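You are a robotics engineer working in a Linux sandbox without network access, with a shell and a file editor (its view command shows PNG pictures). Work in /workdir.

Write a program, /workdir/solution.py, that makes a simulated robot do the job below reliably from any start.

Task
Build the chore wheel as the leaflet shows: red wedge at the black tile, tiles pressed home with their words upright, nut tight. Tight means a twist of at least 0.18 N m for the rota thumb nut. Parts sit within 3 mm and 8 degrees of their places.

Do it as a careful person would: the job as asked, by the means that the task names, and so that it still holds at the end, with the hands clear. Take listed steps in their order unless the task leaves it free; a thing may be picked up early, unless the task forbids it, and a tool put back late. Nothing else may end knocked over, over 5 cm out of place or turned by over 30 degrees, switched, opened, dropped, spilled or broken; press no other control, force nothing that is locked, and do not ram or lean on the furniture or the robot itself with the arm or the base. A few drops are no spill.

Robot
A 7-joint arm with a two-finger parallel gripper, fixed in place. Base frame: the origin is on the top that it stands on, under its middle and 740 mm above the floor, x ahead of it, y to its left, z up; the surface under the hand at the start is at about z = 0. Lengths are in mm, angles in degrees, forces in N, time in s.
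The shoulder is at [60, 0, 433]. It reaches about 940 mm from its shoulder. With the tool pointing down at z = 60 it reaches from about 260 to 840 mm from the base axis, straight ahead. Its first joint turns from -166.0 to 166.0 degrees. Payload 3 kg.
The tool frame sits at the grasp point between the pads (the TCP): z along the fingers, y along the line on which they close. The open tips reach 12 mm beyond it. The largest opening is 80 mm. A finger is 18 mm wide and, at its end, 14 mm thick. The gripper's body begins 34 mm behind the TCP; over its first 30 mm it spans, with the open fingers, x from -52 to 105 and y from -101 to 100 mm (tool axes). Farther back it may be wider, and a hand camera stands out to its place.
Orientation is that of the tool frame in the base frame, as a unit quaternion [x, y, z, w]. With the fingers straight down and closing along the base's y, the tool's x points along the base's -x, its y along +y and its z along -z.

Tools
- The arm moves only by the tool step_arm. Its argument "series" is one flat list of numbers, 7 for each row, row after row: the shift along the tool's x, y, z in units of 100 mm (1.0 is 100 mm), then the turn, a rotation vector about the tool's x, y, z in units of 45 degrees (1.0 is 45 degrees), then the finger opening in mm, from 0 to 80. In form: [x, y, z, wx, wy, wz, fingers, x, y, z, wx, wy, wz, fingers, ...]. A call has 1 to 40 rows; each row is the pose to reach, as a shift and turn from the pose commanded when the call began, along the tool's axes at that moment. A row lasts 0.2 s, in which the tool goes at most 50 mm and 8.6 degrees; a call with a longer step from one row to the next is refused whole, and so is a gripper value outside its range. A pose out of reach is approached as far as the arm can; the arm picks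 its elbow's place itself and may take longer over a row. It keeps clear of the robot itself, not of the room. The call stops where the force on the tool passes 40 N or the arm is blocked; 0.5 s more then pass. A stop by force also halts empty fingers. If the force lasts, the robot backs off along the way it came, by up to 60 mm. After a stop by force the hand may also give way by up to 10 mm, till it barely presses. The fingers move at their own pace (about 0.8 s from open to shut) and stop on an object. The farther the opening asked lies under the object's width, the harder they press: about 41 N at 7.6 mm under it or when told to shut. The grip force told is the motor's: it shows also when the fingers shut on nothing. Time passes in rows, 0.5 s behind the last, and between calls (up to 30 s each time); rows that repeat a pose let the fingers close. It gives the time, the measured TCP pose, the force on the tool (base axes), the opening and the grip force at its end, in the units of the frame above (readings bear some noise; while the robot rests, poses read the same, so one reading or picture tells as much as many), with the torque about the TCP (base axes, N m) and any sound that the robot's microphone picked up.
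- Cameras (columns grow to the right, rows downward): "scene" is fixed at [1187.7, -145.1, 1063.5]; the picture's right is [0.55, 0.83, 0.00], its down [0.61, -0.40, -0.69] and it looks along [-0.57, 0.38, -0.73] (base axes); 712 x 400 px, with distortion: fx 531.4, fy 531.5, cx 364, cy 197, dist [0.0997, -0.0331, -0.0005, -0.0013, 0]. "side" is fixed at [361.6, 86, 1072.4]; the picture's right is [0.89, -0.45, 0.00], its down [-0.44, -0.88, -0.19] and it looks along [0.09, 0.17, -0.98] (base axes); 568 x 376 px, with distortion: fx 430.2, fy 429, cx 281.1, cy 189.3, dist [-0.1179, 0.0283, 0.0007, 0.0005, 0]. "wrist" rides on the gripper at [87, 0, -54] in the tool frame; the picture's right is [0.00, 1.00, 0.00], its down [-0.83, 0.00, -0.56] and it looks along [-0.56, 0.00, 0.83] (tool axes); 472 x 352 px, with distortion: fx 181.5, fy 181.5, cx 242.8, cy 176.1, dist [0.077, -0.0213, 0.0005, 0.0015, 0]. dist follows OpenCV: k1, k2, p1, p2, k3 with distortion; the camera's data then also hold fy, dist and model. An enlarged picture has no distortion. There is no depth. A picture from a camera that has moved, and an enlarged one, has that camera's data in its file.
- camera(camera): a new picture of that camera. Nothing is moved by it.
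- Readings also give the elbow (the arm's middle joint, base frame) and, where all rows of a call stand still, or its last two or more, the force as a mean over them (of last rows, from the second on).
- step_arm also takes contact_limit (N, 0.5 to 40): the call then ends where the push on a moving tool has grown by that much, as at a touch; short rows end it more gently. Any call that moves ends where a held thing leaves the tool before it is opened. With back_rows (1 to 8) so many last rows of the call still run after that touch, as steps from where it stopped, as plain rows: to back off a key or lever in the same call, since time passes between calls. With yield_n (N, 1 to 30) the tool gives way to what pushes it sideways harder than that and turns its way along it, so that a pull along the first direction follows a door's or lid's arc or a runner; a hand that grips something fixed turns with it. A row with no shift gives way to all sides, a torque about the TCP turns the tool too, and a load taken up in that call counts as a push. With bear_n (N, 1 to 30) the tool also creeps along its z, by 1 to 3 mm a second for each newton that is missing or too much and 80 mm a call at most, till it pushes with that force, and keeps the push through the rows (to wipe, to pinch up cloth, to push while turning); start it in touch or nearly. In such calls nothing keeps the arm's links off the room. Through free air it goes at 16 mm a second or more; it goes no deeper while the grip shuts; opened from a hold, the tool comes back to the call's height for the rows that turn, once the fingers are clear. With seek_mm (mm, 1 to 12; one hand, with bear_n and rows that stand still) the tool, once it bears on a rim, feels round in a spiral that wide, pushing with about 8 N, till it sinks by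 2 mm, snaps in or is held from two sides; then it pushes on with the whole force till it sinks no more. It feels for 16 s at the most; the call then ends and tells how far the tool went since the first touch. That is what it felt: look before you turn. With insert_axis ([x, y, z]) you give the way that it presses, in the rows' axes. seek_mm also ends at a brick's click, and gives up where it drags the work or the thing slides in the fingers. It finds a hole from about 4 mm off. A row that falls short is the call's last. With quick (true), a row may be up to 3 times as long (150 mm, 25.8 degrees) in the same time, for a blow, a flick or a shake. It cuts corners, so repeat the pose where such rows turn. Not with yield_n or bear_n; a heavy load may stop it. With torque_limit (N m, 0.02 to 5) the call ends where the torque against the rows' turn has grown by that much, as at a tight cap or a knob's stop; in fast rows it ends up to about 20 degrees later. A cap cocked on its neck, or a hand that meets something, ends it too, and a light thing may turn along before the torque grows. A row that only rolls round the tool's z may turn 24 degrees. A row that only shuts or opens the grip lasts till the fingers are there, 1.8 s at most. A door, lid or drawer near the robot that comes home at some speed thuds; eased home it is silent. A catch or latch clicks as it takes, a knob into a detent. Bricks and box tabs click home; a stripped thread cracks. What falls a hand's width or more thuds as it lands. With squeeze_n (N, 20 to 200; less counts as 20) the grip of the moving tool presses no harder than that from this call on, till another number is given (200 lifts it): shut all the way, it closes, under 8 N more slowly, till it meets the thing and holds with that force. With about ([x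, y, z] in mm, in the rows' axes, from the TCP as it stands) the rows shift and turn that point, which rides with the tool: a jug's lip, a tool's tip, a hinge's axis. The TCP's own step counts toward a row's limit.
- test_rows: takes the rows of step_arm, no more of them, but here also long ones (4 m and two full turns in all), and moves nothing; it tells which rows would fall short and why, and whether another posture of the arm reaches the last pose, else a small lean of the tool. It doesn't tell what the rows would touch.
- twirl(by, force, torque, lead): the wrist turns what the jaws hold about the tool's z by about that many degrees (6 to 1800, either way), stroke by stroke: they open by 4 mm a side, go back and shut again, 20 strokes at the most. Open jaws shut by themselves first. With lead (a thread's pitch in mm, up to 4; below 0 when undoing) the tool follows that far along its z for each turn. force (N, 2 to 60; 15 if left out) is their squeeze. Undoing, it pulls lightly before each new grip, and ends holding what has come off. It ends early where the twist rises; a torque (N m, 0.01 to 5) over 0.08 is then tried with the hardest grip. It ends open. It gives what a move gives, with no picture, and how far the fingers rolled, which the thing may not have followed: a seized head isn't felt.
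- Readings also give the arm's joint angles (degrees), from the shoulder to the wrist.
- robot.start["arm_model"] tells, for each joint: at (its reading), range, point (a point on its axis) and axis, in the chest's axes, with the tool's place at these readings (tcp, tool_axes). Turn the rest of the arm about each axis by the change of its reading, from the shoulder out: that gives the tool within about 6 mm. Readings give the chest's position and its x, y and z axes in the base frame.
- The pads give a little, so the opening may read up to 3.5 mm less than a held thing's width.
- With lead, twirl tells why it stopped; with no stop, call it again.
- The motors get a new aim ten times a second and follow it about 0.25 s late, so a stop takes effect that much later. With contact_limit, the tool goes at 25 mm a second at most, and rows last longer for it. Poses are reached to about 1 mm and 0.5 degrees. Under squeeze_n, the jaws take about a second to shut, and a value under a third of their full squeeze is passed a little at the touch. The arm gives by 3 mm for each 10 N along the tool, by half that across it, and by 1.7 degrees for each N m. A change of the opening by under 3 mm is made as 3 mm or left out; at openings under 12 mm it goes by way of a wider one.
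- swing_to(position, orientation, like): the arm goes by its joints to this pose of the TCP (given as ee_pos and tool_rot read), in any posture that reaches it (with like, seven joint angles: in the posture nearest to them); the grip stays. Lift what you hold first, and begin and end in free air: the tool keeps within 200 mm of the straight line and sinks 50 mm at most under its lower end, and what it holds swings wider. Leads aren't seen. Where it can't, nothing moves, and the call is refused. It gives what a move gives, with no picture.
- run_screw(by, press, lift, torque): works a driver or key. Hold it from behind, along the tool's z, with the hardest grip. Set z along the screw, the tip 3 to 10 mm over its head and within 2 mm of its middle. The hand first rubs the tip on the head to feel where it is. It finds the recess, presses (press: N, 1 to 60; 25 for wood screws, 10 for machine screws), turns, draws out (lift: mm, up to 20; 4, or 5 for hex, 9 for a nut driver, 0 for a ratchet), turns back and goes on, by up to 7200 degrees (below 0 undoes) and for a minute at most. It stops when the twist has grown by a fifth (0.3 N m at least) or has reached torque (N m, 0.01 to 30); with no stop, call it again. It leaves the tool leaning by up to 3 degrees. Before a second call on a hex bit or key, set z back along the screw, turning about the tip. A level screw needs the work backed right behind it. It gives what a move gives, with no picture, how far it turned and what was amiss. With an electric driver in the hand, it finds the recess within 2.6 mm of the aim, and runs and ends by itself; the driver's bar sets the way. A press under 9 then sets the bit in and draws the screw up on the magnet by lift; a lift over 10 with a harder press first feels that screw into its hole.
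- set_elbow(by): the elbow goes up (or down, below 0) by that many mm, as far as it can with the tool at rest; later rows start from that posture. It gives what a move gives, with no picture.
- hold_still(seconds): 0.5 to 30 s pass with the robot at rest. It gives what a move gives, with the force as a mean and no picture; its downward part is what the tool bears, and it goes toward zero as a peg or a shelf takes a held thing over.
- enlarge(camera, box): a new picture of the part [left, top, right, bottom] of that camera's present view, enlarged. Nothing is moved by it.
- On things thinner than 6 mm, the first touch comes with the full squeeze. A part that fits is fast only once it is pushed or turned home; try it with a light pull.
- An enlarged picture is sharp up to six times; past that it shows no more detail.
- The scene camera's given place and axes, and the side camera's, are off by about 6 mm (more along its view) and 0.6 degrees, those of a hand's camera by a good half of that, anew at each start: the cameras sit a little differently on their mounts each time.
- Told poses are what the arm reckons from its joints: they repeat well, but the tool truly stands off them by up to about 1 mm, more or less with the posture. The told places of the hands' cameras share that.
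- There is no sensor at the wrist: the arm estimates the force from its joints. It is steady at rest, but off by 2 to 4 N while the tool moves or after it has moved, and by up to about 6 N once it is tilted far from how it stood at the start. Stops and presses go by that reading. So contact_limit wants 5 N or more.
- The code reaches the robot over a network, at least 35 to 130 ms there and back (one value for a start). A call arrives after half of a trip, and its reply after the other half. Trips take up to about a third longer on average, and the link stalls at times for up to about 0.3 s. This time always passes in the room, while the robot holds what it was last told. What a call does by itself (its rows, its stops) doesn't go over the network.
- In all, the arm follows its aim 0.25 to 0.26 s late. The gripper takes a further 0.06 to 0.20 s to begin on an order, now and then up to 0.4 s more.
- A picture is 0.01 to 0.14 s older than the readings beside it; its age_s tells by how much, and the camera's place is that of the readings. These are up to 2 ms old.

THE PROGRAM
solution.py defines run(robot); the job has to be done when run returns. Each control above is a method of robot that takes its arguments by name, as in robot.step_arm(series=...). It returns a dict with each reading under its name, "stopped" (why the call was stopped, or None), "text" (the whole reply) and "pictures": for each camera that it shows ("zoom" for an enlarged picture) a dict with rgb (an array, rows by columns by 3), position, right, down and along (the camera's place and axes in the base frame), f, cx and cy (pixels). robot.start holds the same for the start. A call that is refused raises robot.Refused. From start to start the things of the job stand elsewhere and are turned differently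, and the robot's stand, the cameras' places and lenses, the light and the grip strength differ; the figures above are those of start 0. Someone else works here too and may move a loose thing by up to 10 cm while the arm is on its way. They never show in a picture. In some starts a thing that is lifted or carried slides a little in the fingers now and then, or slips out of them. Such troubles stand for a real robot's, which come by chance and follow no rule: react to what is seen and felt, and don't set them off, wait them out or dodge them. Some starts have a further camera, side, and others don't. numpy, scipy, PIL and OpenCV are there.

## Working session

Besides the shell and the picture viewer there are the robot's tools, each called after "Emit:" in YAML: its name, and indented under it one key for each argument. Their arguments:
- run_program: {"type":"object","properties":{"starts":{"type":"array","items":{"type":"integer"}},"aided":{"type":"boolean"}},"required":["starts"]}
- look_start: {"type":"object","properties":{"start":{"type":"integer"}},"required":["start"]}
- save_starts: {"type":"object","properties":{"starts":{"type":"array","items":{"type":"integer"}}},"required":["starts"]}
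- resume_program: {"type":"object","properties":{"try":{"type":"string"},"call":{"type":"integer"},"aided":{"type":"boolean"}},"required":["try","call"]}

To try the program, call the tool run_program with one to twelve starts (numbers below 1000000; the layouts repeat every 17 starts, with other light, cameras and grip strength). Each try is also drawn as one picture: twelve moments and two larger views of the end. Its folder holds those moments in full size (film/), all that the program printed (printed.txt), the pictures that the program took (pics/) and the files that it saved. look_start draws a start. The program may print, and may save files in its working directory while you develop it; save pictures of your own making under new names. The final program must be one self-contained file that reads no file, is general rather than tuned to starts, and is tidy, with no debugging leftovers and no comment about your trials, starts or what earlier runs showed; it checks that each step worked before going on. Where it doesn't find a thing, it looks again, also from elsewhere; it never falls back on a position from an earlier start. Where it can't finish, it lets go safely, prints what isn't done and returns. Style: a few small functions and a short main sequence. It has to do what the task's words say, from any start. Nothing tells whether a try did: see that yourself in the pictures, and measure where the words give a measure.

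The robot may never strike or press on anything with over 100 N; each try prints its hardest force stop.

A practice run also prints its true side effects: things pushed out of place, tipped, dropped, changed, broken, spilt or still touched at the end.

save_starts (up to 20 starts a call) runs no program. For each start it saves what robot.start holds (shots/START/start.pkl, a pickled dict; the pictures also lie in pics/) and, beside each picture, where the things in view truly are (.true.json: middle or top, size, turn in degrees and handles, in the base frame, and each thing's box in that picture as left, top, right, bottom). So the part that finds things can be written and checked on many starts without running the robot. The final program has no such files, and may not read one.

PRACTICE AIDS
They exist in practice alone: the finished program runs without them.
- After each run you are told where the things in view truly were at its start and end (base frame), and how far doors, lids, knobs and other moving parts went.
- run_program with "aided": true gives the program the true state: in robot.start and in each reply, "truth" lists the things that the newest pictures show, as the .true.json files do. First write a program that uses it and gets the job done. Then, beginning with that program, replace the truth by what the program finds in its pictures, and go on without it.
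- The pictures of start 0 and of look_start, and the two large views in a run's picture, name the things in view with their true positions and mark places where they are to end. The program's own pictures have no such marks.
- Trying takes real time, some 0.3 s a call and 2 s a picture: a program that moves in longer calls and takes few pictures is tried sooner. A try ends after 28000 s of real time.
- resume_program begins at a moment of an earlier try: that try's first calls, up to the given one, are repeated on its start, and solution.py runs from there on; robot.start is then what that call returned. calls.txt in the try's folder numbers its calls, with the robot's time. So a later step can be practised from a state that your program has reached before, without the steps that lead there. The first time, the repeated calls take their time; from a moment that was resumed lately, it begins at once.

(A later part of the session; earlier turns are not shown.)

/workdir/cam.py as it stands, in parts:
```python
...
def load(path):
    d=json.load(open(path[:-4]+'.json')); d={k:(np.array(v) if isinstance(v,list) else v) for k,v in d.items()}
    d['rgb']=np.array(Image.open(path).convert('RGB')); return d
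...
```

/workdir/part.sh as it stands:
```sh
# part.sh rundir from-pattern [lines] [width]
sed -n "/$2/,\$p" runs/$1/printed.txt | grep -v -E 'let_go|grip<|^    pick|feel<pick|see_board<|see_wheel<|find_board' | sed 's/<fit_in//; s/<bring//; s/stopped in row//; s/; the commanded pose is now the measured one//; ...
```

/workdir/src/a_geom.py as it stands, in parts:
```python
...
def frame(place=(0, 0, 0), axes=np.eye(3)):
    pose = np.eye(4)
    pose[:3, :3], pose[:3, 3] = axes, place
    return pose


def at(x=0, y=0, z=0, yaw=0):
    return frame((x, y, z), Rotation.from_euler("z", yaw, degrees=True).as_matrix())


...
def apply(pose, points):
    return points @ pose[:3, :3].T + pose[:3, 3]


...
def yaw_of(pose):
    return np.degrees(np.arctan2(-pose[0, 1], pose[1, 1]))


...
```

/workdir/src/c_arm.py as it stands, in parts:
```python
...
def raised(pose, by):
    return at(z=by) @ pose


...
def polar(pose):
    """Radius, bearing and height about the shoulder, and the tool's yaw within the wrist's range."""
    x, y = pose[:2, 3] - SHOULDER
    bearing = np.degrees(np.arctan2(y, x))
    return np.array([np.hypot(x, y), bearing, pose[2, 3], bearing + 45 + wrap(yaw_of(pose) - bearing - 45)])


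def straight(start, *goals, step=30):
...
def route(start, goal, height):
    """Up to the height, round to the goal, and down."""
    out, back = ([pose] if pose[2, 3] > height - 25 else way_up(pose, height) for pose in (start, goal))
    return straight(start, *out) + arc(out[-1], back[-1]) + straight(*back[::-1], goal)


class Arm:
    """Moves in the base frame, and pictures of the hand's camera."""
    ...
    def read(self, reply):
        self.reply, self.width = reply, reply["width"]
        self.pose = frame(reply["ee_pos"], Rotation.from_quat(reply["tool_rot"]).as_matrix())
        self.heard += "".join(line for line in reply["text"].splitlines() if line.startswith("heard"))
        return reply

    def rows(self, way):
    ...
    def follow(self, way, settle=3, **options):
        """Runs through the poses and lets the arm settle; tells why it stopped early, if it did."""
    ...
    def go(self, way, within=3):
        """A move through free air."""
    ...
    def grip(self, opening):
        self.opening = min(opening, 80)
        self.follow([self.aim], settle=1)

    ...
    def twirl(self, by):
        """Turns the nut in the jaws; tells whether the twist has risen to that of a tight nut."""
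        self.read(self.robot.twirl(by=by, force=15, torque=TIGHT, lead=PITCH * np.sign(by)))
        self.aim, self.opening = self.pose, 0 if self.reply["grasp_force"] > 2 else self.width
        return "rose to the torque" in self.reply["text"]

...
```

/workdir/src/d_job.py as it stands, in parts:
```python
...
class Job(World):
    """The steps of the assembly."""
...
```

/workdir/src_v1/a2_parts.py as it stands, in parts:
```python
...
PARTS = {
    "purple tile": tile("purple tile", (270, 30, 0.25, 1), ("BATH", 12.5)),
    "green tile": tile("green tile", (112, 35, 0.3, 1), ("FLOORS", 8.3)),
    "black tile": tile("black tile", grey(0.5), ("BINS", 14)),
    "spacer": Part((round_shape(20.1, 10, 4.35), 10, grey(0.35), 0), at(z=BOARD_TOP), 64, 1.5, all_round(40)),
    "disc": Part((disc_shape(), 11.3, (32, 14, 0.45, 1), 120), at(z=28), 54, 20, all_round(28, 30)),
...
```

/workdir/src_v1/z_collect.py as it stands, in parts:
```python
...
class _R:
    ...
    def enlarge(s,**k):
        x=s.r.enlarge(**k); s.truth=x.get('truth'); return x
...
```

```bash
cd /workdir && cat lib.py; cat src/z_nut.py; tail -40 runs/020_start46/calls.txt
```

```text
import numpy as np, pickle, glob, time, cv2
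from PIL import Image
np.set_printoptions(precision=2,suppress=True,linewidth=200)
for f in ['a_geom','a2_parts','b_vision']+[g[4:-3] for g in sorted(glob.glob('src/b2_*.py'))]+['c_arm']: exec(compile(open(f'/workdir/src/{f}.py').read(),f,'exec'))
def mk(s):
    o=Shape(); o.solids,o.edges=s
    if o.edges.shape[1]<14: o.edges=np.c_[o.edges,0*o.edges[:,0]]
    return o
def loadfit(run,n):
    d=pickle.load(open(glob.glob(f'/workdir/runs/{run:03d}_*' if isinstance(run,int) else f'/workdir/runs/*{run}')[-1]+f'/fit{n:03d}.pkl','rb'))
    vs=[]
    for pic,pose,w,tool,truth in d['views']:
        if pic['rgb'].ndim<3: pic['rgb']=cv2.imdecode(pic['rgb'],1)
        v=View(pic,[(hand_shape(w+2.5),tool),(STAND,np.eye(4))] if tool is not None else []); v.pose=pose; v.tool=tool; v.truth=truth; vs.append(v)
    d['views']=vs; d['shape']=mk(d['shape']); d['blockers']=[(mk(s),p) for s,p in d['blockers']]
    return d
def draw(v,shape,pose,blockers=(),size=(708,528),gain=1):
    im=cv2.resize(v.rgb,size,interpolation=cv2.INTER_CUBIC); k=np.array(size)/v.rgb.shape[1::-1]
    if gain!=1: im=(255*(im/255.)**(1/gain)).astype(np.uint8)
    pts,ac=v.outline(shape,pose,blockers)
    if len(pts):
        px=v.pixels(pts,pose); m,o=v.edges_across(px,ac,6); q=(m*np.exp(-.5*(o/1.5)**2)).max(1)
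        for u,qq in zip(px,q): cv2.circle(im,tuple(np.round((u+.5)*k-.5).astype(int).tolist()),1,(0,255,0) if qq>.4 else (255,0,255),-1)
    return im
def sheet(ims,out='/tmp/m.jpg',cols=2):
    ims=list(ims)
    while len(ims)%cols: ims.append(0*ims[0])
    Image.fromarray(np.vstack([np.hstack(ims[i:i+cols]) for i in range(0,len(ims),cols)])).save(out,quality=88)

from scipy.optimize import minimize
def score_dims(make,x,items):
    sh=make(*x); tot=[]; poses=[]
    for v,p,sp,bl in items:
        q,s=refine([v],sh,p,sp,None,bl,shares=(.3,0,0)); tot.append(s); poses.append(q)
    return np.array(tot),poses
NAMES={'nylon spacer':'spacer','rota disc':'disc','hub cap':'cap','red room wedge':'red wedge','yellow room wedge':'yellow wedge','blue room wedge':'blue wedge','rota thumb nut':'nut','black bins tile':'black tile','green floors tile':'green tile','purple bath tile':'purple tile','rota board':'board'}
def tpose(t):
    return at(*t['centre'][:2],t.get('foot_top_z',[0])[0],t.get('yaw',0))@at(0,-40.2 if 'wedge' in t['name'] else -20 if 'board' in t['name'] else 0)
def surveys():
    out={}
    for f in sorted(glob.glob('/workdir/runs/*/survey.pkl')):
        d=pickle.load(open(f,'rb')); n=int(f.split('start')[1].split('/')[0]); vs=[]
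        for pic,pose,tool,truth,x in d['views']:
            v=View(pic,[(hand_shape(82.5),tool),(STAND,np.eye(4))]); v.pose=pose; v.tool=tool; vs.append(v)
        d['views']=vs; d['true']={NAMES[t['name']]:tpose(t) for t in d['start']['truth'] if t['name'] in NAMES}
        out[n]=d
    return dict(sorted(out.items()))


np.set_printoptions(precision=2,suppress=True,linewidth=200)
NAMES={'nylon spacer':'spacer','rota disc':'disc','hub cap':'cap','red room wedge':'red wedge','yellow room wedge':'yellow wedge','blue room wedge':'blue wedge','rota thumb nut':'nut','black bins tile':'black tile','green floors tile':'green tile','purple bath tile':'purple tile'}
import pickle, sys
_n=[0]; _job=[None]
def _who(k=2):
    f=sys._getframe(k); out=[]
    while f and len(out)<3 and f.f_code.co_name!='run':
        if not f.f_code.co_name.startswith('_'): out.append(f.f_code.co_name)
        f=f.f_back
    return '<'.join(out)
def _S(s): return (s.solids,s.edges)
_refine=refine
def refine(views,shape,guess,spreads,pivot=None,blockers=(),**kw):
    r=_refine(views,shape,guess,spreads,pivot,blockers,**kw); _n[0]+=1
    pv=guess if pivot is None else pivot
    pickle.dump(dict(views=[(v.picture,v.pose,getattr(v,'width',80),v.hand[0][1] if v.hand else None,getattr(v,'truth',None)) for v in views],shape=_S(shape),guess=guess,spreads=spreads,pivot=pivot,blockers=[(_S(s),p) for s,p in blockers],kw=kw,result=r),open(f'fit{_n[0]:03d}.pkl','wb'))
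    print(f'  [{_n[0]}]',_who(),untwist(inv(pv)@r[0]@inv(guess)@pv),round(r[1],2))
    return r
_look=Arm.look
def _look2(self,*a,**k):
    v=_look(self,*a,**k); v.width=self.width; v.truth=_truth[0]; return v
Arm.look=_look2
_read=Arm.read
def _read2(self,reply):
    _read(self,reply); job=_job[0]; who=_who()
    if job and not who.startswith('look'):
        extra=[l for l in reply['text'].split('\n') if l.split(':')[0] not in ('clock','ee_pos','tool_rot','force','wrist_torque','width','grasp_force','joint angles','elbow','chest position','chest axes','mean force') and not l.startswith('joints allow')]
        rel=''
        if job.held is not None and getattr(job,'now',None):
            part=PARTS[job.now]; H=at(*part.handle); rel=untwist(inv(job.seat(job.now)@H)@self.pose@job.held@H)
        if extra or not who.startswith('follow<go') or (len(rel) and norm(rel[:2])<2 and rel[2]<part.entry+5):
            print('   ',who.replace('follow<',''),rel,'F',reply['force'],'w',reply['width'],' | '.join(extra)[:600].replace('the force on the tool changed by as much as was asked; the commanded pose now lies on the row\'s line, as far along as the tool got','touch'))
    return reply
Arm.read=_read2
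_cg=Job.choose_grasp
def _cg2(self,name):
    self.now=name; g,w=_cg(self,name); print(name,'grasp yaw',round(yaw_of(g)),'lean',round(tilt_of(g)),w,polar(self.loose[name]@g),'t',self.arm.reply['clock']); return g,w
Job.choose_grasp=_cg2
_truth=[None]
class _R:
    def __init__(s,r): s.r=r
    def __getattr__(s,k): return getattr(s.r,k)
    def enlarge(s,**k):
        x=s.r.enlarge(**k); _truth[0]=x.get('truth'); return x
def _pose(t):
    return at(*t['centre'][:2],t.get('foot_top_z',[0])[0],t.get('yaw',0))@at(0,-40.2 if 'wedge' in t['name'] else -20 if 'board' in t['name'] else 0)
def _find(job,name,near):
    arm=job.arm; arm.opening=80
    job.travel(tool_at((*near[:2],170),polar(frame(near))[1]+20,20)); v=arm.look()
    for t in v.truth:
        if NAMES.get(t['name'])==name: job.loose[name]=_pose(t); print('found',t)
def run(robot):
    robot=_R(robot)
    robot.start=dict(robot.start)
    print([k for k in robot.start])
    r=robot.hold_still(seconds=0.5); r['pictures']=robot.camera(camera='wrist')['pictures']; robot.start=r
    job=Job(robot); arm=job.arm; _job[0]=job
    job.board=np.array([[0.9973314177499676, 0.07297374455510457, 0.00220811558716783, 384.2539360094145], [-0.07297806208602735, 0.9973316550443218, 0.0019422411597458974, 295.2905314804829], [-0.002060490962823546, -0.0020982021258751727, 0.9999956759530672, 0.03753837429906692], [0.0, 0.0, 0.0, 1.0]]); job.spin=-1.2348666654572789; arm.camera=np.array([[-0.0010031077431459769, -0.8270760866766024, -0.5621656256145271, 90.1585774031005], [0.9999873937061794, 0.0019979575289629896, -0.004686213229768348, -1.0757041275970316], [0.004939028487811251, -0.5621633294046662, 0.8270638953976029, -56.44386139864095], [0.0, 0.0, 0.0, 1.0]])
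    job.built=list(PARTS)[:9]; job.loose['nut']=at(105,238,4)
    job.pick('nut')
    if tilt_of(job.held)>8:
        job.stand_nut(); job.pick('nut')
    job.screw_on()
    for k in range(4):
        r=arm.read(robot.twirl(by=720,force=15,torque=0.3,lead=1.25)); arm.aim=arm.pose
        print(r['ee_pos'],r['wrist_torque'],r['clock'])
        arm.look(apply(job.seat('nut'),PARTS['nut'].corners(25))); print([t for t in _truth[0] if 'nut' in t['name']])
545 727.2 s camera
546 732.0 s test_rows
547 732.1 s test_rows
548 732.2 s test_rows
549 732.2 s test_rows
550 732.3 s test_rows
551 732.4 s test_rows
552 732.5 s test_rows
553 732.6 s test_rows
554 732.7 s test_rows
555 732.8 s test_rows
556 732.8 s test_rows
557 732.9 s test_rows
558 733.0 s test_rows
559 733.1 s test_rows
560 733.1 s test_rows
561 733.2 s test_rows
562 733.3 s test_rows
563 733.4 s test_rows
564 733.5 s test_rows
565 733.6 s test_rows
566 733.6 s test_rows
567 733.7 s test_rows
568 733.8 s test_rows
569 733.9 s test_rows
570 734.0 s test_rows
571 734.0 s test_rows
572 734.1 s test_rows
573 734.4 s test_rows
574 734.5 s test_rows
575 734.6 s test_rows
576 734.7 s test_rows
577 734.8 s test_rows
578 734.9 s test_rows
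579 734.9 s test_rows
580 735.0 s test_rows
581 735.1 s test_rows
582 736.3 s step_arm
583 737.3 s step_arm
584 740.5 s step_arm
```

```bash
cd /workdir && sh part.sh 020_start46 "GRASP nut" 90 330; grep -n -v test_rows runs/020_start46/calls.txt | sed -n '/twirl/,$p' | head -30; grep -n twirl runs/020_start34/calls.txt
```

```text
GRASP nut yaw 15 lean 47 30 [136.61  19.34  22.05  13.43] t 430.8
  [139] recognise<pick [ 0.1  -0.23  0.93  0.    0.01  2.86] 0.77
  [140] recognise<pick [ 0.29 -0.05  1.58  2.67  3.23  1.88] 0.86
SEEN nut (([188.99,  45.01,   4.72]), (1.3), (0.0), (1.0))
  [141] pick [-0.17  0.28 -0.43  0.01 -0.01  0.15] 0.74
    feel<put_down [ 98.38  57.59 -53.03   0.02   0.14 -13.71] F [0.8, 2.8, -1.1] w 28.8 t 457.5  13: touch
    feel<put_down [ 98.37  57.69 -53.03   0.02   0.14 -13.71] F [0.9, 2.5, -1.7] w 28.8 t 458.7  3: touch
GRASP nut yaw 60 lean 0 30 [405.82 -58.31  33.82 -51.94] t 463.6
  [142] recognise<pick<screw_on [-0.61  0.78 -0.62 -0.02  0.    0.86] 0.73
  [143] recognise<pick<screw_on [-0.72  1.6  -1.63  0.72  1.7  -0.93] 0.77
SEEN nut (([ 274.12, -345.01,   17.2 ]), (-111.1), (0.1), (1.0))
  [144] pick<screw_on [-0.03  0.19 -0.14 -0.04  0.02  0.09] 0.76
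  [147] see_held<screw_on [-0.13 -0.38  0.06 -0.06  0.32  0.02] 0.79
  [148] see_held<screw_on [-1.84 -0.09  1.22 -0.27 -0.76  0.06] 0.82
    go [ -0.46  -0.55  14.35  -0.21   0.39 -15.15] F [-0.9, -0.2, 0.3] w 29.4 t 483.7 
    feel<sink [ -0.76  -0.59   9.95  -0.21   0.39 -15.15] F [-1.9, 1.2, 2.0] w 29.4 t 485.9  8: touch
    feel<sink [ -0.76  -0.59   9.95  -0.21   0.39 -15.15] F [-1.6, -0.2, -0.5] w 29.4 t 487.1  4: touch
    twirl<screw_on [ 231.3 -238.6   95.4] F [-1.5, 0.1, -2.9] w 45.4 t 538.8 fingers rolled: 720.0 | strokes: 6
  [151] nut_height<screw_on [ 0.23  0.98 -3.93 -0.28  0.18 -0.14] 0.66
NUT 4.02 [0.11, -0.28, -0.1]
    twirl<screw_on [ 231.7 -238.    93.3] F [0.9, -1.0, -0.8] w 45.4 t 590.9 fingers rolled: 720.0 | strokes: 6
  [152] nut_height<screw_on [-0.1   1.66 -4.55 -0.15 -0.05 -0.23] 0.69
NUT 1.3 [0.14, 0.01, -0.15]
    twirl<screw_on [ 232.  -237.2   90.9] F [0.4, 1.4, -0.6] w 45.4 t 633.8 fingers rolled: 720.0 | strokes: 5
  [153] nut_height<screw_on [-1.03  0.67 -2.77 -0.64 -0.75 -0.11] 0.64
NUT 0.68 [-0.06, -0.12, -0.04]
    twirl<screw_on [ 232.6 -236.    92. ] F [0.9, -0.1, -1.6] w 45.4 t 669.1 fingers rolled: 221.0 | strokes: 4 | stopped: the twist at the wrist rose to the torque asked for
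  [154] nut_height<screw_on [-0.37  0.66 -3.43 -0.41 -0.2  -0.03] 0.29
nut - it has not stayed on the stud
    back_out<recover [ 232.6 -236.    92. ] F [0.6, -0.2, -1.5] w 45.4 t 670.5 
OVERLOOK [ 231.02 -239.39    0.  ] False t 671.6
OVERLOOK [ 228.35 -227.92   -0.  ] False t 671.6
OVERLOOK [754.3  442.21  -0.  ] False t 671.6
OVERLOOK [ 255.7  -509.05    0.  ] False t 671.6
OVERLOOK [510.   0.   0.] False t 671.6
OVERLOOK [428.62 258.11   0.  ] False t 671.6
OVERLOOK [ 428.62 -258.11    0.  ] False t 671.6
OVERLOOK [213.91 422.86   0.  ] False t 671.6
OVERLOOK [ 213.91 -422.86    0.  ] False t 671.6
nut - the board was not found
    back_out<recover [ 232.6 -236.    92. ] F [0.8, -0.2, -1.4] w 55.7 t 681.6 
OVERLOOK [ 231.02 -239.39    0.  ] False t 682.8
OVERLOOK [ 228.43 -227.93   -0.  ] False t 682.8
OVERLOOK [754.34 442.25  -0.  ] False t 682.8
OVERLOOK [ 255.75 -509.05    0.  ] False t 682.8
OVERLOOK [510.   0.   0.] False t 682.8
OVERLOOK [428.62 258.11   0.  ] False t 682.8
OVERLOOK [ 428.62 -258.11    0.  ] False t 682.8
OVERLOOK [213.91 422.86   0.  ] False t 682.8
OVERLOOK [ 213.91 -422.86    0.  ] False t 682.8
nut - the board was not found
    back_out<recover [ 232.6 -236.    92. ] F [0.8, -0.3, -1.7] w 65.6 t 692.7 
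OVERLOOK [ 231.02 -239.39    0.  ] False t 693.9
OVERLOOK [ 227.18 -242.58    0.  ] False t 693.9
OVERLOOK [ 214.45 -218.43   -0.  ] False t 693.9
OVERLOOK [754.36 442.24  -0.  ] False t 693.9
OVERLOOK [510.   0.   0.] False t 693.9
OVERLOOK [428.62 258.11   0.  ] False t 693.9
OVERLOOK [ 428.62 -258.11    0.  ] False t 693.9
OVERLOOK [213.91 422.86   0.  ] False t 693.9
OVERLOOK [ 213.91 -422.86    0.  ] False t 693.9
nut - the board was not found
    back_out<recover [ 232.6 -236.    92. ] F [0.9, -0.4, -1.6] w 75.5 t 703.8 
OVERLOOK [ 231.02 -239.39    0.  ] False t 705.0
OVERLOOK [ 227.2  -242.64    0.  ] False t 705.0
OVERLOOK [ 220.4  -228.83    0.  ] False t 705.0
OVERLOOK [754.28 442.34  -0.  ] False t 705.0
OVERLOOK [510.   0.   0.] False t 705.0
OVERLOOK [428.62 258.11   0.  ] False t 705.0
OVERLOOK [ 428.62 -258.11    0.  ] False t 705.0
OVERLOOK [213.91 422.86   0.  ] False t 705.0
OVERLOOK [ 213.91 -422.86    0.  ] False t 705.0
nut - the board was not found
    back_out<recover [ 232.6 -236.    91.9] F [1.0, -0.2, -1.7] w 79.7 t 715.1 
OVERLOOK [ 231.02 -239.39    0.  ] False t 716.1
OVERLOOK [ 227.1  -242.27    0.  ] False t 716.1
OVERLOOK [ 215.19 -218.64   -0.  ] False t 716.1
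OVERLOOK [754.31 442.2   -0.  ] False t 716.1
OVERLOOK [510.   0.   0.] False t 716.1
OVERLOOK [428.62 258.11   0.  ] False t 716.1
OVERLOOK [ 428.62 -258.11    0.  ] False t 716.1
OVERLOOK [213.91 422.86   0.  ] False t 716.1
OVERLOOK [ 213.91 -422.86    0.  ] False t 716.1
nut - the board was not found
    back_out<recover [ 232.6 -236.    91.9] F [0.9, -0.4, -1.7] w 79.7 t 725.9 
OVERLOOK [ 231.02 -239.39    0.  ] False t 726.9
OVERLOOK [ 226.87 -242.36    0.  ] False t 726.9
OVERLOOK [ 215.29 -218.63   -0.  ] False t 726.9
OVERLOOK [754.46 442.15  -0.  ] False t 726.9
OVERLOOK [510.   0.   0.] False t 726.9
318:318 538.8 s twirl
319:319 538.9 s enlarge
320:320 590.9 s twirl
321:321 591.0 s enlarge
322:322 633.8 s twirl
323:323 633.8 s enlarge
324:324 669.1 s twirl
325:325 669.2 s enlarge
326:326 670.5 s step_arm
327:327 671.6 s step_arm
331:331 672.0 s camera
370:370 681.6 s step_arm
371:371 682.8 s step_arm
375:375 683.1 s camera
414:414 692.7 s step_arm
415:415 693.9 s step_arm
419:419 694.2 s camera
456:456 703.8 s step_arm
457:457 705.0 s step_arm
461:461 705.4 s camera
498:498 715.1 s step_arm
499:499 716.1 s step_arm
503:503 716.4 s camera
540:540 725.9 s step_arm
541:541 726.9 s step_arm
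545:545 727.2 s camera
582:582 736.3 s step_arm
583:583 737.3 s step_arm
584:584 740.5 s step_arm
383:383 667.2 s twirl
385:385 720.0 s twirl
387:387 772.2 s twirl
389:389 809.6 s twirl
```

```bash
cd /workdir && tail -3 runs/020_start46/state.txt | cut -c1-1500; cat > src/z_exp.py <<'EOF'


def _state(job, line):
    b, s, c, l, loose = eval(line)
    job.board, job.spin, job.arm.camera, job.leaflet = np.array(b), s, np.array(c), np.array(l)
    job.loose = {k: np.array(v) for k, v in loose.items()}
    job.last_seen = {k: apply(v, np.r_[PARTS[k].handle, 0]) for k, v in job.loose.items()}
class _R:
    def __init__(s,r): s.r=r
    def __getattr__(s,k): return getattr(s.r,k)
def _resume(robot, line, built):
    robot=_R(robot); print(robot.r.start['text'][:900])
    r=robot.hold_still(seconds=0.5); r['pictures']=robot.camera(camera='wrist')['pictures']; robot.start=r
    job=Job(Arm(robot)); _job[0]=job; _state(job,line); job.built=list(PARTS)[:built]; job.arm.opening=job.arm.width
    return robot, job, job.arm
EOF
python3 - <<'EOF'
line=open('/workdir/runs/020_start46/state.txt').read().strip().split('\n')[-1][6:]
open('/workdir/src/z_e1.py','w').write('''
LINE=%r
def run(robot):
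    robot,job,arm=_resume(robot,LINE,9)
    print(arm.reply['text'])
    print([ (j['at'],j['range']) for j in arm.reply.get('arm_model',{}).get('joints',[])])
    for by in (10,50,200):
        print(by, robot.test_rows(series=arm.rows(straight(arm.aim,raised(arm.aim,by))))['text'])
    print('polar',polar(arm.aim))
    way=route(arm.aim,raised(arm.aim,200),300)
    print(np.array([polar(p) for p in way]))
    print(robot.test_rows(series=arm.rows(way))['text'])
''' % line)
EOF
sh build.sh src/z_log.py src/z_exp.py src/z_e1.py; cat build.sh
```

```text
STATE ([[-0.12157455683066652, 0.9925820773819347, 0.000668424708250199, 230.606730587246], [-0.9925782272060918, -0.12157595983420327, 0.0027836786460258716, -238.95534791225757], [0.002844293908718505, -0.00032503931418614585, 0.9999959021624065, 0.39693382932301247], [0.0, 0.0, 0.0, 1.0]], -1.3296114965473003, [[-0.002016277138402581, -0.8270507175017137, -0.5623281384622343, 88.72907691514511], [0.9999878559600854, 0.000920194041862968, -0.004911331314076831, 1.0452239831979067], [0.0046282692475412696, -0.5623306969857074, 0.8270384189089046, -55.451946425749675], [0.0, 0.0, 0.0, 1.0]], [[-0.12089717219025964, 0.9926650360299787, 0.0, 232.83281538602964], [-0.9926650360299787, -0.12089717219025964, 0.0, -240.8001801928602], [0.0, 0.0, 1.0, 0.0], [0.0, 0.0, 0.0, 1.0]], {'cap': [[0.9999822612794305, -0.005918788974731767, 0.0006671308338017268, 188.45142497788112], [0.0059192236639491365, 0.9999822690122899, -0.0006514999987327629, 113.72790494142153], [-0.0006632629139035745, 0.0006554373385747235, 0.9999995652420066, 3.4459234959042355], [0.0, 0.0, 0.0, 1.0]], 'nut': [[0.9996237706460501, 0.027426381306761467, 0.0003328179517741438, 188.89877740885953], [-0.027426331963201992, 0.9996238158589108, -0.00015192996610677387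, 45.24166673768447], [-0.00033685964012118426, 0.00014274482996510927, 0.9999999330747459, 3.795790966606718], [0.0, 0.0, 0.0, 1.0]], 'red wedge': [[-0.0015666153781884846, 0.9999987631247017, 0.00013951818276516714, 144.95586721457283], [-0.9999987423252
STATE ([[-0.12291747427863146, 0.9924166124487198, 0.0007495683893848101, 231.12277392791827], [-0.9924164385955343, -0.12291665784177827, -0.00105244019479635, -238.723573219419], [-0.0009523246916776385, -0.0008732472820507416, 0.9999991652580846, 0.2996057533995272], [0.0, 0.0, 0.0, 1.0]], -1.0387586231205514, [[-0.002016277138402581, -0.8270507175017137, -0.5623281384622343, 88.72907691514511], [0.9999878559600854, 0.000920194041862968, -0.004911331314076831, 1.0452239831979067], [0.0046282692475412696, -0.5623306969857074, 0.8270384189089046, -55.451946425749675], [0.0, 0.0, 0.0, 1.0]], [[-0.12089717219025964, 0.9926650360299787, 0.0, 232.83281538602964], [-0.9926650360299787, -0.12089717219025964, 0.0, -240.8001801928602], [0.0, 0.0, 1.0, 0.0], [0.0, 0.0, 0.0, 1.0]], {'cap': [[0.9999822612794305, -0.005918788974731767, 0.0006671308338017268, 188.45142497788112], [0.0059192236639491365, 0.9999822690122899, -0.0006514999987327629, 113.72790494142153], [-0.0006632629139035745, 0.0006554373385747235, 0.9999995652420066, 3.4459234959042355], [0.0, 0.0, 0.0, 1.0]], 'nut': [[0.9996237706460501, 0.027426381306761467, 0.0003328179517741438, 188.89877740885953], [-0.027426331963201992, 0.9996238158589108, -0.00015192996610677387, 45.24166673768447], [-0.00033685964012118426, 0.00014274482996510927, 0.9999999330747459, 3.795790966606718], [0.0, 0.0, 0.0, 1.0]]})
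STATE ([[-0.12078913325847106, 0.9926780512393895, 0.0005214156081817205, 230.64454417007383], [-0.9926761971350343, -0.1207878222991723, -0.002066307274016401, -239.33678613118087], [-0.0019881972222073065, -0.0007671843277307957, 0.9999977292474284, 0.05816502719643858], [0.0, 0.0, 0.0, 1.0]], -1.1695633632060471, [[-0.002016277138402581, -0.8270507175017137, -0.5623281384622343, 88.72907691514511], [0.9999878559600854, 0.000920194041862968, -0.004911331314076831, 1.0452239831979067], [0.0046282692475412696, -0.5623306969857074, 0.8270384189089046, -55.451946425749675], [0.0, 0.0, 0.0, 1.0]], [[-0.12089717219025964, 0.9926650360299787, 0.0, 232.83281538602964], [-0.9926650360299787, -0.12089717219025964, 0.0, -240.8001801928602], [0.0, 0.0, 1.0, 0.0], [0.0, 0.0, 0.0, 1.0]], {'nut': [[0.9996237706460501, 0.027426381306761467, 0.0003328179517741438, 188.89877740885953], [-0.027426331963201992, 0.9996238158589108, -0.00015192996610677387, 45.24166673768447], [-0.00033685964012118426, 0.00014274482996510927, 0.9999999330747459, 3.795790966606718], [0.0, 0.0, 0.0, 1.0]]})
cd /workdir; cat src/a_geom.py src/a2_parts.py src/b_vision.py src/b2_find.py src/c_arm.py src/d_job.py src/e_main.py "$@" > solution.py; python3 -c "import solution"
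```

Emit:
resume_program:
  try: "020_start46"
  call: 324

```text
start 46: the program ran to its end; ended at 671 s after 6 calls; force stops 0; side effects: none; picture: runs/021_start46/film.png
truly, at the start (base frame, mm): rota board middle [251.0, -242.0, 41.0], turned -97.0 degrees; nylon spacer middle [188.0, -23.0, 9.0], turned 90.0 degrees; rota disc middle [315.0, 45.0, 23.0], turned -90.0 degrees; hub cap middle [188.0, 113.0, 17.0], turned 90.0 degrees; red room wedge middle [184.0, -486.0, 17.0], turned -90.0 degrees; yellow room wedge middle [346.0, -486.0, 17.0], turned -90.0 degrees; blue room wedge middle [265.0, -486.0, 17.0], turned -90.0 degrees; rota thumb nut middle [188.0, 45.0, 12.0], turned 90.0 degrees; black bins tile middle [179.0, -596.0, 13.0], turned 0.0 degrees; green floors tile middle [351.0, -596.0, 13.0], turned 0.0 degrees; purple bath tile middle [265.0, -596.0, 13.0], turned 0.0 degrees; chore wheel leaflet middle [543.0, -284.0, 133.0], turned -87.0 degrees; hulled strawberry middle [740.0, -400.0, 187.0], turned 90.0 degrees; green t-shirt middle [538.0, 129.0, 46.0], its own corners (two of the hem, then the upper outer ends) [[637.0, 86.0, 2.0], [605.0, 105.0, 2.0], [635.0, 169.0, 31.0], [635.0, 155.0, 4.0]], the middle of its top edge [480.0, 150.0, 79.0], 12% lying open; grey disc tray middle [270.0, 45.0, 6.0], turned -90.0 degrees; hulled strawberry middle [790.0, -400.0, 187.0], turned 90.0 degrees
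truly, at the end (base frame, mm): rota board middle [252.0, -239.0, 41.0], turned -98.0 degrees; nylon spacer middle [232.0, -236.0, 23.0], turned -8.0 degrees; rota disc middle [232.0, -236.0, 47.0], turned -99.0 degrees; hub cap middle [232.0, -237.0, 58.0], turned 6.0 degrees; red room wedge middle [271.0, -242.0, 46.0], turned -99.0 degrees; yellow room wedge middle [206.0, -267.0, 46.0], turned 141.0 degrees; blue room wedge middle [217.0, -199.0, 46.0], turned 22.0 degrees; rota thumb nut middle [232.0, -236.0, 79.0], turned 150.0 degrees; black bins tile middle [328.0, -249.0, 27.0], turned -98.0 degrees; green floors tile middle [150.0, -320.0, 27.0], turned -98.0 degrees; purple bath tile middle [175.0, -134.0, 27.0], turned -98.0 degrees; grey disc tray middle [270.0, 45.0, 6.0], turned -90.0 degrees; grey piece tray middle [264.0, -526.0, 6.0], turned -90.0 degrees; chore wheel leaflet middle [543.0, -284.0, 133.0], turned -87.0 degrees; blue network plug middle [447.0, -568.0, 7.0], turned 113.0 degrees; blue network plug middle [447.0, -608.0, 7.0], turned -61.0 degrees
clock: 669.1
ee_pos: [232.8, -236.1, 92.2]
tool_rot: [0.917, -0.398, 0.004, 0.003]
force: [0.9, -0.1, -1.6]
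mean force: [0.87, -0.23, -1.56]
wrist_torque: [0.15, 0.01, -0.09]
width: 45.4
grasp_force: 0.0
joint angles: [-39.8, 25.9, 2.8, 153.3, 104.4, -1.5, 85.2]
elbow: [225.1, -133.0, 681.1]
chest position: [-0.1, -0.1, 432.9]
chest axes: [[1.0, 0.0, 0.0], [0.0, 1.0, 0.0], [0.0, 0.0, 1.0]]
fingers rolled: 221.0
strokes: 4
stopped: the twist at the wrist rose to the torque asked for
clock: 670.2
ee_pos: [232.8, -236.1, 92.2]
tool_rot: [0.917, -0.398, 0.004, 0.003]
force: [0.8, -0.2, -1.5]
mean force: [0.82, -0.22, -1.57]
wrist_torque: [0.17, -0.02, -0.08]
width: 45.4
grasp_force: 0.1
joint angles: [-39.8, 25.9, 2.8, 153.3, 104.4, -1.5, 85.2]
elbow: [225.1, -133.0, 681.1]
chest position: [-0.1, -0.1, 432.9]
chest axes: [[1.0, 0.0, 0.0], [0.0, 1.0, 0.0], [0.0, 0.0, 1.0]]
[]
10 every row is in reach
50 every row is in reach
200 would fall short: row 7 (row 7: joint 5, 6 at its end (1 is at the shoulder); short by 29.0 mm and 2.0 degrees; another posture of the arm reaches the last pose)
polar [292.58 -53.8   92.2  133.08]
[[292.58 -53.8  102.2  133.08]
 [292.58 -53.8  130.46 133.08]
 [292.58 -53.8  158.71 133.08]
 [292.58 -53.8  186.97 133.08]
 [292.58 -53.8  215.23 133.08]
 [292.58 -53.8  243.49 133.08]
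 [292.58 -53.8  271.74 133.08]
 [292.58 -53.8  300.   133.08]
 [292.58 -53.8  296.1  133.08]
 [292.58 -53.8  292.2  133.08]
 [292.58 -53.8  292.2  133.08]]
would fall short: row 7, 8, 9, 10, 11 (row 7: joint 5, 6 at its end (1 is at the shoulder); short by 9.0 mm and 1.0 degrees; another posture of the arm reaches the last pose)
```

```bash
cd /workdir && python3 - <<'EOF'
import pickle
s=pickle.load(open('shots/0/start.pkl','rb'))
for j in s['arm_model']['joints']: print(j['range'],j['at'])
line=open('/workdir/runs/020_start46/state.txt').read().strip().split('\n')[-1][6:]
open('/workdir/src/z_e1.py','w').write('''
LINE=%r
def nut(robot):
    t=[t for t in robot.enlarge(camera='wrist',box=[150,100,330,300])['truth'] if 'nut' in t['name']]
    return t and t[0]
def run(robot):
    robot,job,arm=_resume(robot,LINE,9)
    _job[0]=None
    print(nut(robot))
    def spin(by,**k):
        n=int(abs(by)/7)+1
        return arm.follow([arm.aim@at(yaw=by*i/n) for i in range(1,n+1)],**k)
    spin(-100); print(arm.reply['joint angles'],arm.reply['wrist_torque'])
    arm.go([frame([232.3,-236.3,88],arm.aim[:3,:3])])
    arm.grip(0); print(arm.width,arm.reply['grasp_force'],arm.reply['wrist_torque'],nut(robot)['yaw'])
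    for k in range(14):
        spin(1.5 if k<6 else 3); print(round(yaw_of(arm.aim),1),round(yaw_of(arm.pose),1),arm.reply['wrist_torque'],arm.reply['force'],nut(robot)['yaw'],arm.heard)
    arm.grip(45); print(arm.reply['wrist_torque'],nut(robot))
    arm.go([raised(arm.aim,40)])
    j=arm.reply['joint angles']; print(j)
    spin(-(j[4]+j[6])); print(arm.reply['joint angles'])
    print(robot.test_rows(series=arm.rows(straight(arm.aim,raised(arm.aim,200))))['text'])
    arm.go([raised(arm.aim,170)]); print(arm.reply['joint angles'])
''' % line)
EOF
sh build.sh src/z_log.py src/z_exp.py src/z_e1.py
```

```text
Traceback (most recent call last):
  File "<stdin>", line 3, in <module>
KeyError: 'joints'
```

Emit:
resume_program:
  try: "020_start46"
  call: 324
  aided: true

```text
start 46: the program ran to its end; ended at 671 s after 6 calls; force stops 0; side effects: none; picture: runs/022_start46/film.png
truly, at the start (base frame, mm): rota board middle [251.0, -242.0, 41.0], turned -97.0 degrees; nylon spacer middle [188.0, -23.0, 9.0], turned 90.0 degrees; rota disc middle [315.0, 45.0, 23.0], turned -90.0 degrees; hub cap middle [188.0, 113.0, 17.0], turned 90.0 degrees; red room wedge middle [184.0, -486.0, 17.0], turned -90.0 degrees; yellow room wedge middle [346.0, -486.0, 17.0], turned -90.0 degrees; blue room wedge middle [265.0, -486.0, 17.0], turned -90.0 degrees; rota thumb nut middle [188.0, 45.0, 12.0], turned 90.0 degrees; black bins tile middle [179.0, -596.0, 13.0], turned 0.0 degrees; green floors tile middle [351.0, -596.0, 13.0], turned 0.0 degrees; purple bath tile middle [265.0, -596.0, 13.0], turned 0.0 degrees; chore wheel leaflet middle [543.0, -284.0, 133.0], turned -87.0 degrees; hulled strawberry middle [740.0, -400.0, 187.0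], turned 90.0 degrees; green t-shirt middle [538.0, 129.0, 46.0], its own corners (two of the hem, then the upper outer ends) [[637.0, 86.0, 2.0], [605.0, 105.0, 2.0], [635.0, 169.0, 31.0], [635.0, 155.0, 4.0]], the middle of its top edge [480.0, 150.0, 79.0], 12% lying open; grey disc tray middle [270.0, 45.0, 6.0], turned -90.0 degrees; hulled strawberry middle [790.0, -400.0, 187.0], turned 90.0 degrees
truly, at the end (base frame, mm): rota board middle [252.0, -239.0, 41.0], turned -98.0 degrees; rota disc middle [232.0, -236.0, 47.0], turned -99.0 degrees; hub cap middle [232.0, -237.0, 58.0], turned 6.0 degrees; red room wedge middle [271.0, -242.0, 46.0], turned -99.0 degrees; yellow room wedge middle [206.0, -267.0, 46.0], turned 141.0 degrees; blue room wedge middle [217.0, -199.0, 46.0], turned 22.0 degrees; rota thumb nut middle [232.0, -236.0, 79.0], turned 150.0 degrees; black bins tile middle [328.0, -249.0, 27.0], turned -98.0 degrees; green floors tile middle [150.0, -320.0, 27.0], turned -98.0 degrees; purple bath tile middle [175.0, -134.0, 27.0], turned -98.0 degrees; grey disc tray middle [270.0, 45.0, 6.0], turned -90.0 degrees; grey piece tray middle [264.0, -526.0, 6.0], turned -90.0 degrees; chore wheel leaflet middle [543.0, -284.0, 133.0], turned -87.0 degrees; blue network plug middle [447.0, -568.0, 7.0], turned 113.0 degrees; blue network plug middle [447.0, -608.0, 7.0], turned -61.0 degrees
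clock: 669.1
ee_pos: [232.8, -236.1, 92.2]
tool_rot: [0.917, -0.398, 0.004, 0.003]
force: [0.9, -0.1, -1.6]
mean force: [0.87, -0.23, -1.56]
wrist_torque: [0.15, 0.01, -0.09]
width: 45.4
grasp_force: 0.0
joint angles: [-39.8, 25.9, 2.8, 153.3, 104.4, -1.5, 85.2]
elbow: [225.1, -133.0, 681.1]
chest position: [-0.1, -0.1, 432.9]
chest axes: [[1.0, 0.0, 0.0], [0.0, 1.0, 0.0], [0.0, 0.0, 1.0]]
fingers rolled: 221.0
strokes: 4
stopped: the twist at the wrist rose to the torque asked for
clock: 670.2
ee_pos: [232.8, -236.1, 92.2]
tool_rot: [0.917, -0.398, 0.004, 0.003]
force: [0.8, -0.2, -1.5]
mean force: [0.82, -0.22, -1.57]
wrist_torque: [0.17, -0.02, -0.08]
width: 45.4
grasp_force: 0.1
joint angles: [-39.8, 25.9, 2.8, 153.3, 104.4, -1.5, 85.2]
elbow: [225.1, -133.0, 681.1]
chest position: [-0.1, -0.1, 432.9]
chest axes: [[1.0, 0.0, 0.0], [0.0, 1.0, 0.0], [0.0, 0.0, 1.0]]
[]
10 every row is in reach
50 every row is in reach
200 would fall short: row 7 (row 7: joint 5, 6 at its end (1 is at the shoulder); short by 29.0 mm and 2.0 degrees; another posture of the arm reaches the last pose)
polar [292.58 -53.8   92.2  133.08]
[[292.58 -53.8  102.2  133.08]
 [292.58 -53.8  130.46 133.08]
 [292.58 -53.8  158.71 133.08]
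 [292.58 -53.8  186.97 133.08]
 [292.58 -53.8  215.23 133.08]
 [292.58 -53.8  243.49 133.08]
 [292.58 -53.8  271.74 133.08]
 [292.58 -53.8  300.   133.08]
 [292.58 -53.8  296.1  133.08]
 [292.58 -53.8  292.2  133.08]
 [292.58 -53.8  292.2  133.08]]
would fall short: row 7, 8, 9, 10, 11 (row 7: joint 5, 6 at its end (1 is at the shoulder); short by 9.0 mm and 1.0 degrees; another posture of the arm reaches the last pose)
```

```bash
cd /workdir && python3 - <<'EOF'
import pickle
s=pickle.load(open('shots/0/start.pkl','rb'))
print(str(s['arm_model'])[:1500])
line=open('/workdir/runs/020_start46/state.txt').read().strip().split('\n')[-1][6:]
open('/workdir/src/z_e1.py','w').write('''
LINE=%r
def nut(robot):
    t=[t for t in robot.enlarge(camera='wrist',box=[150,100,330,300])['truth'] if 'nut' in t['name']]
    return t and t[0]
def run(robot):
    robot,job,arm=_resume(robot,LINE,9)
    _job[0]=None
    print(nut(robot))
    def spin(by,**k):
        n=int(abs(by)/7)+1
        return arm.follow([arm.aim@at(yaw=by*i/n) for i in range(1,n+1)],**k)
    spin(-100); print(arm.reply['joint angles'],arm.reply['wrist_torque'])
    arm.go([frame([232.3,-236.3,88],arm.aim[:3,:3])])
    arm.grip(0); print(arm.width,arm.reply['grasp_force'],arm.reply['wrist_torque'],nut(robot)['yaw'])
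    for k in range(14):
        spin(1.5 if k<6 else 3); print(round(yaw_of(arm.aim),1),round(yaw_of(arm.pose),1),arm.reply['wrist_torque'],arm.reply['force'],nut(robot)['yaw'],arm.heard)
    arm.grip(45); print(arm.reply['wrist_torque'],nut(robot))
    arm.go([raised(arm.aim,40)])
    j=arm.reply['joint angles']; print(j)
    spin(-(j[4]+j[6])); print(arm.reply['joint angles'])
    print(robot.test_rows(series=arm.rows(straight(arm.aim,raised(arm.aim,200))))['text'])
    arm.go([raised(arm.aim,170)]); print(arm.reply['joint angles'])
''' % line)
EOF
sed -i "s/robot=_R(robot); print(robot.r.start\['text'\]\[:900\])/robot=_R(robot)/" src/z_exp.py
sh build.sh src/z_log.py src/z_exp.py src/z_e1.py
```

```text
{'at': [3.19, -10.31, -6.9, 150.23, -1.94, 40.05, -2.12], 'range': [[-164.0, 164.0], [-99.0, 99.0], [-164.0, 164.0], [6.0, 174.0], [-164.0, 164.0], [-33.0, 179.0], [-209.0, 119.0]], 'point': [[60.0, 0.0, 0.0], [60.0, 0.0, 0.0], [3.5, -3.1, 310.9], [84.5, -8.6, 325.6], [394.3, -22.9, 84.6], [394.3, -22.9, 84.6], [482.2, -26.1, -22.4]], 'axis': [[0.0, 0.0, 1.0], [-0.0557, 0.9984, 0.0], [-0.1787, -0.01, 0.9838], [0.0628, 0.9978, 0.0215], [0.6427, -0.0239, -0.7657], [0.0369, 0.9993, -0.0002], [-0.0003, -0.0002, -1.0]], 'slides': [False, False, False, False, False, False, False], 'tcp': [482.2, -26.2, -122.4], 'tool_axes': [[-1.0, -0.0001, 0.0003], [-0.0001, 1.0, -0.0002], [-0.0003, -0.0002, -1.0]]}
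```

Emit:
resume_program:
  try: "020_start46"
  call: 324
  aided: true

```text
start 46: the program ran to its end; ended at 711 s after 41 calls; force stops 0; side effects: none; picture: runs/023_start46/film.png
truly, at the start (base frame, mm): rota board middle [251.0, -242.0, 41.0], turned -97.0 degrees; nylon spacer middle [188.0, -23.0, 9.0], turned 90.0 degrees; rota disc middle [315.0, 45.0, 23.0], turned -90.0 degrees; hub cap middle [188.0, 113.0, 17.0], turned 90.0 degrees; red room wedge middle [184.0, -486.0, 17.0], turned -90.0 degrees; yellow room wedge middle [346.0, -486.0, 17.0], turned -90.0 degrees; blue room wedge middle [265.0, -486.0, 17.0], turned -90.0 degrees; rota thumb nut middle [188.0, 45.0, 12.0], turned 90.0 degrees; black bins tile middle [179.0, -596.0, 13.0], turned 0.0 degrees; green floors tile middle [351.0, -596.0, 13.0], turned 0.0 degrees; purple bath tile middle [265.0, -596.0, 13.0], turned 0.0 degrees; chore wheel leaflet middle [543.0, -284.0, 133.0], turned -87.0 degrees; hulled strawberry middle [740.0, -400.0, 187.0], turned 90.0 degrees; green t-shirt middle [538.0, 129.0, 46.0], its own corners (two of the hem, then the upper outer ends) [[637.0, 86.0, 2.0], [605.0, 105.0, 2.0], [635.0, 169.0, 31.0], [635.0, 155.0, 4.0]], the middle of its top edge [480.0, 150.0, 79.0], 12% lying open; grey disc tray middle [270.0, 45.0, 6.0], turned -90.0 degrees; hulled strawberry middle [790.0, -400.0, 187.0], turned 90.0 degrees
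truly, at the end (base frame, mm): rota board middle [252.0, -239.0, 41.0], turned -98.0 degrees; rota disc middle [232.0, -236.0, 47.0], turned -99.0 degrees; hub cap middle [232.0, -237.0, 58.0], turned 6.0 degrees; red room wedge middle [271.0, -242.0, 46.0], turned -99.0 degrees; yellow room wedge middle [206.0, -267.0, 46.0], turned 141.0 degrees; blue room wedge middle [217.0, -199.0, 46.0], turned 22.0 degrees; rota thumb nut middle [232.0, -236.0, 79.0], turned 146.0 degrees; black bins tile middle [328.0, -249.0, 27.0], turned -98.0 degrees; green floors tile middle [150.0, -320.0, 27.0], turned -98.0 degrees; purple bath tile middle [175.0, -134.0, 27.0], turned -98.0 degrees; chore wheel leaflet middle [543.0, -284.0, 133.0], turned -87.0 degrees; grey disc tray middle [270.0, 45.0, 6.0], turned -90.0 degrees; grey piece tray middle [264.0, -526.0, 6.0], turned -90.0 degrees
{'name': 'rota thumb nut', 'centre': [232.0, -236.0, 79.0], 'size': [30.0, 30.0, 16.0], 'yaw': 150.0, 'tilt': 0, 'foot_top_z': [71.0, 87.0]}
[-21.3, 26.0, -13.8, 155.2, 100.4, 6.1, -7.2] [0.32, -0.01, -0.23]
29.1 32.3 [0.32, 0.13, -0.47] 150.0
-128.4 -128.0 [0.29, -0.19, -0.23] [0.3, -1.7, 0.6] 150.0 
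-129.9 -129.8 [0.17, -0.32, -0.28] [0.7, -2.9, 0.3] 150.0 
-131.4 -131.4 [0.39, 0.17, -0.2] [1.3, -2.7, -0.3] 150.0 
-132.9 -132.9 [0.4, 0.17, -0.1] [0.7, -0.9, 0.0] 150.0 
-134.4 -133.9 [0.24, 0.0, -0.03] [2.1, -3.5, -0.8] 150.0 
-135.9 -135.3 [-0.06, -0.22, -0.05] [0.5, 0.1, -2.2] 150.0 
-138.9 -138.3 [0.41, -0.12, 0.26] [0.2, -0.4, 1.0] 148.0 
-141.9 -141.2 [-0.18, -0.21, -0.03] [-0.3, -1.3, -2.4] 147.0 
-144.9 -144.1 [0.1, -0.01, 0.19] [-0.2, -1.0, 1.2] 146.0 
-147.9 -147.5 [-0.08, -0.32, 0.3] [-1.7, 1.7, 3.1] 146.0 
-150.9 -150.5 [0.02, 0.02, 0.09] [0.4, 1.0, 0.8] 146.0 
-153.9 -153.4 [-0.04, -0.28, -0.13] [-0.4, -2.0, -0.9] 146.0 
-156.9 -156.5 [-0.32, -0.38, -0.04] [-1.9, 1.2, -0.2] 146.0 
-159.9 -159.5 [0.0, -0.32, 0.19] [-1.2, 1.4, 1.4] 146.0 
[-0.04, -0.33, 0.01] {'name': 'rota thumb nut', 'centre': [232.0, -236.0, 79.0], 'size': [30.0, 30.0, 16.0], 'yaw': 146.0, 'tilt': 0, 'foot_top_z': [71.0, 87.0]}
[-25.6, 15.5, -10.6, 163.4, 75.9, 2.7, 47.9]
[-46.2, 14.3, 6.6, 166.8, 56.3, -2.3, -60.0]
every row is in reach
[67.8, 72.8, -110.9, 167.5, 66.2, 77.1, -64.4]
```

```bash
cd /workdir && python3 - <<'EOF'
line=open('/workdir/runs/020_start46/state.txt').read().strip().split('\n')[-1][6:]
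open('/workdir/src/z_e1.py','w').write('''
LINE=%r
def nut(robot):
    t=[t for t in robot.enlarge(camera='wrist',box=[150,100,330,300])['truth'] if 'nut' in t['name']]
    return t and (t[0]['yaw'],t[0]['centre'])
def run(robot):
    robot,job,arm=_resume(robot,LINE,9)
    _job[0]=None
    print(nut(robot),arm.reply['joint angles'])
    def spin(by,**k):
        n=int(abs(by)/7)+1
        return arm.follow([arm.aim@at(yaw=by*i/n) for i in range(1,n+1)],**k)
    for t in (0.07,0.12,0.18,0.24,0.3,0.3,0.4,0.5,0.65):
        r=arm.read(robot.twirl(by=400 if t<0.1 else 60,force=15,torque=t,lead=1.25)); arm.aim=arm.pose; arm.opening=arm.width
        print(t,nut(robot),r['ee_pos'],round(yaw_of(arm.pose)),r['joint angles'][4:],r['wrist_torque'],r['clock'],r['text'].split('fingers rolled')[-1].replace('\\n',' | '),arm.heard)
''' % line)
EOF
sh build.sh src/z_log.py src/z_exp.py src/z_e1.py
```

```text
(no output)
```

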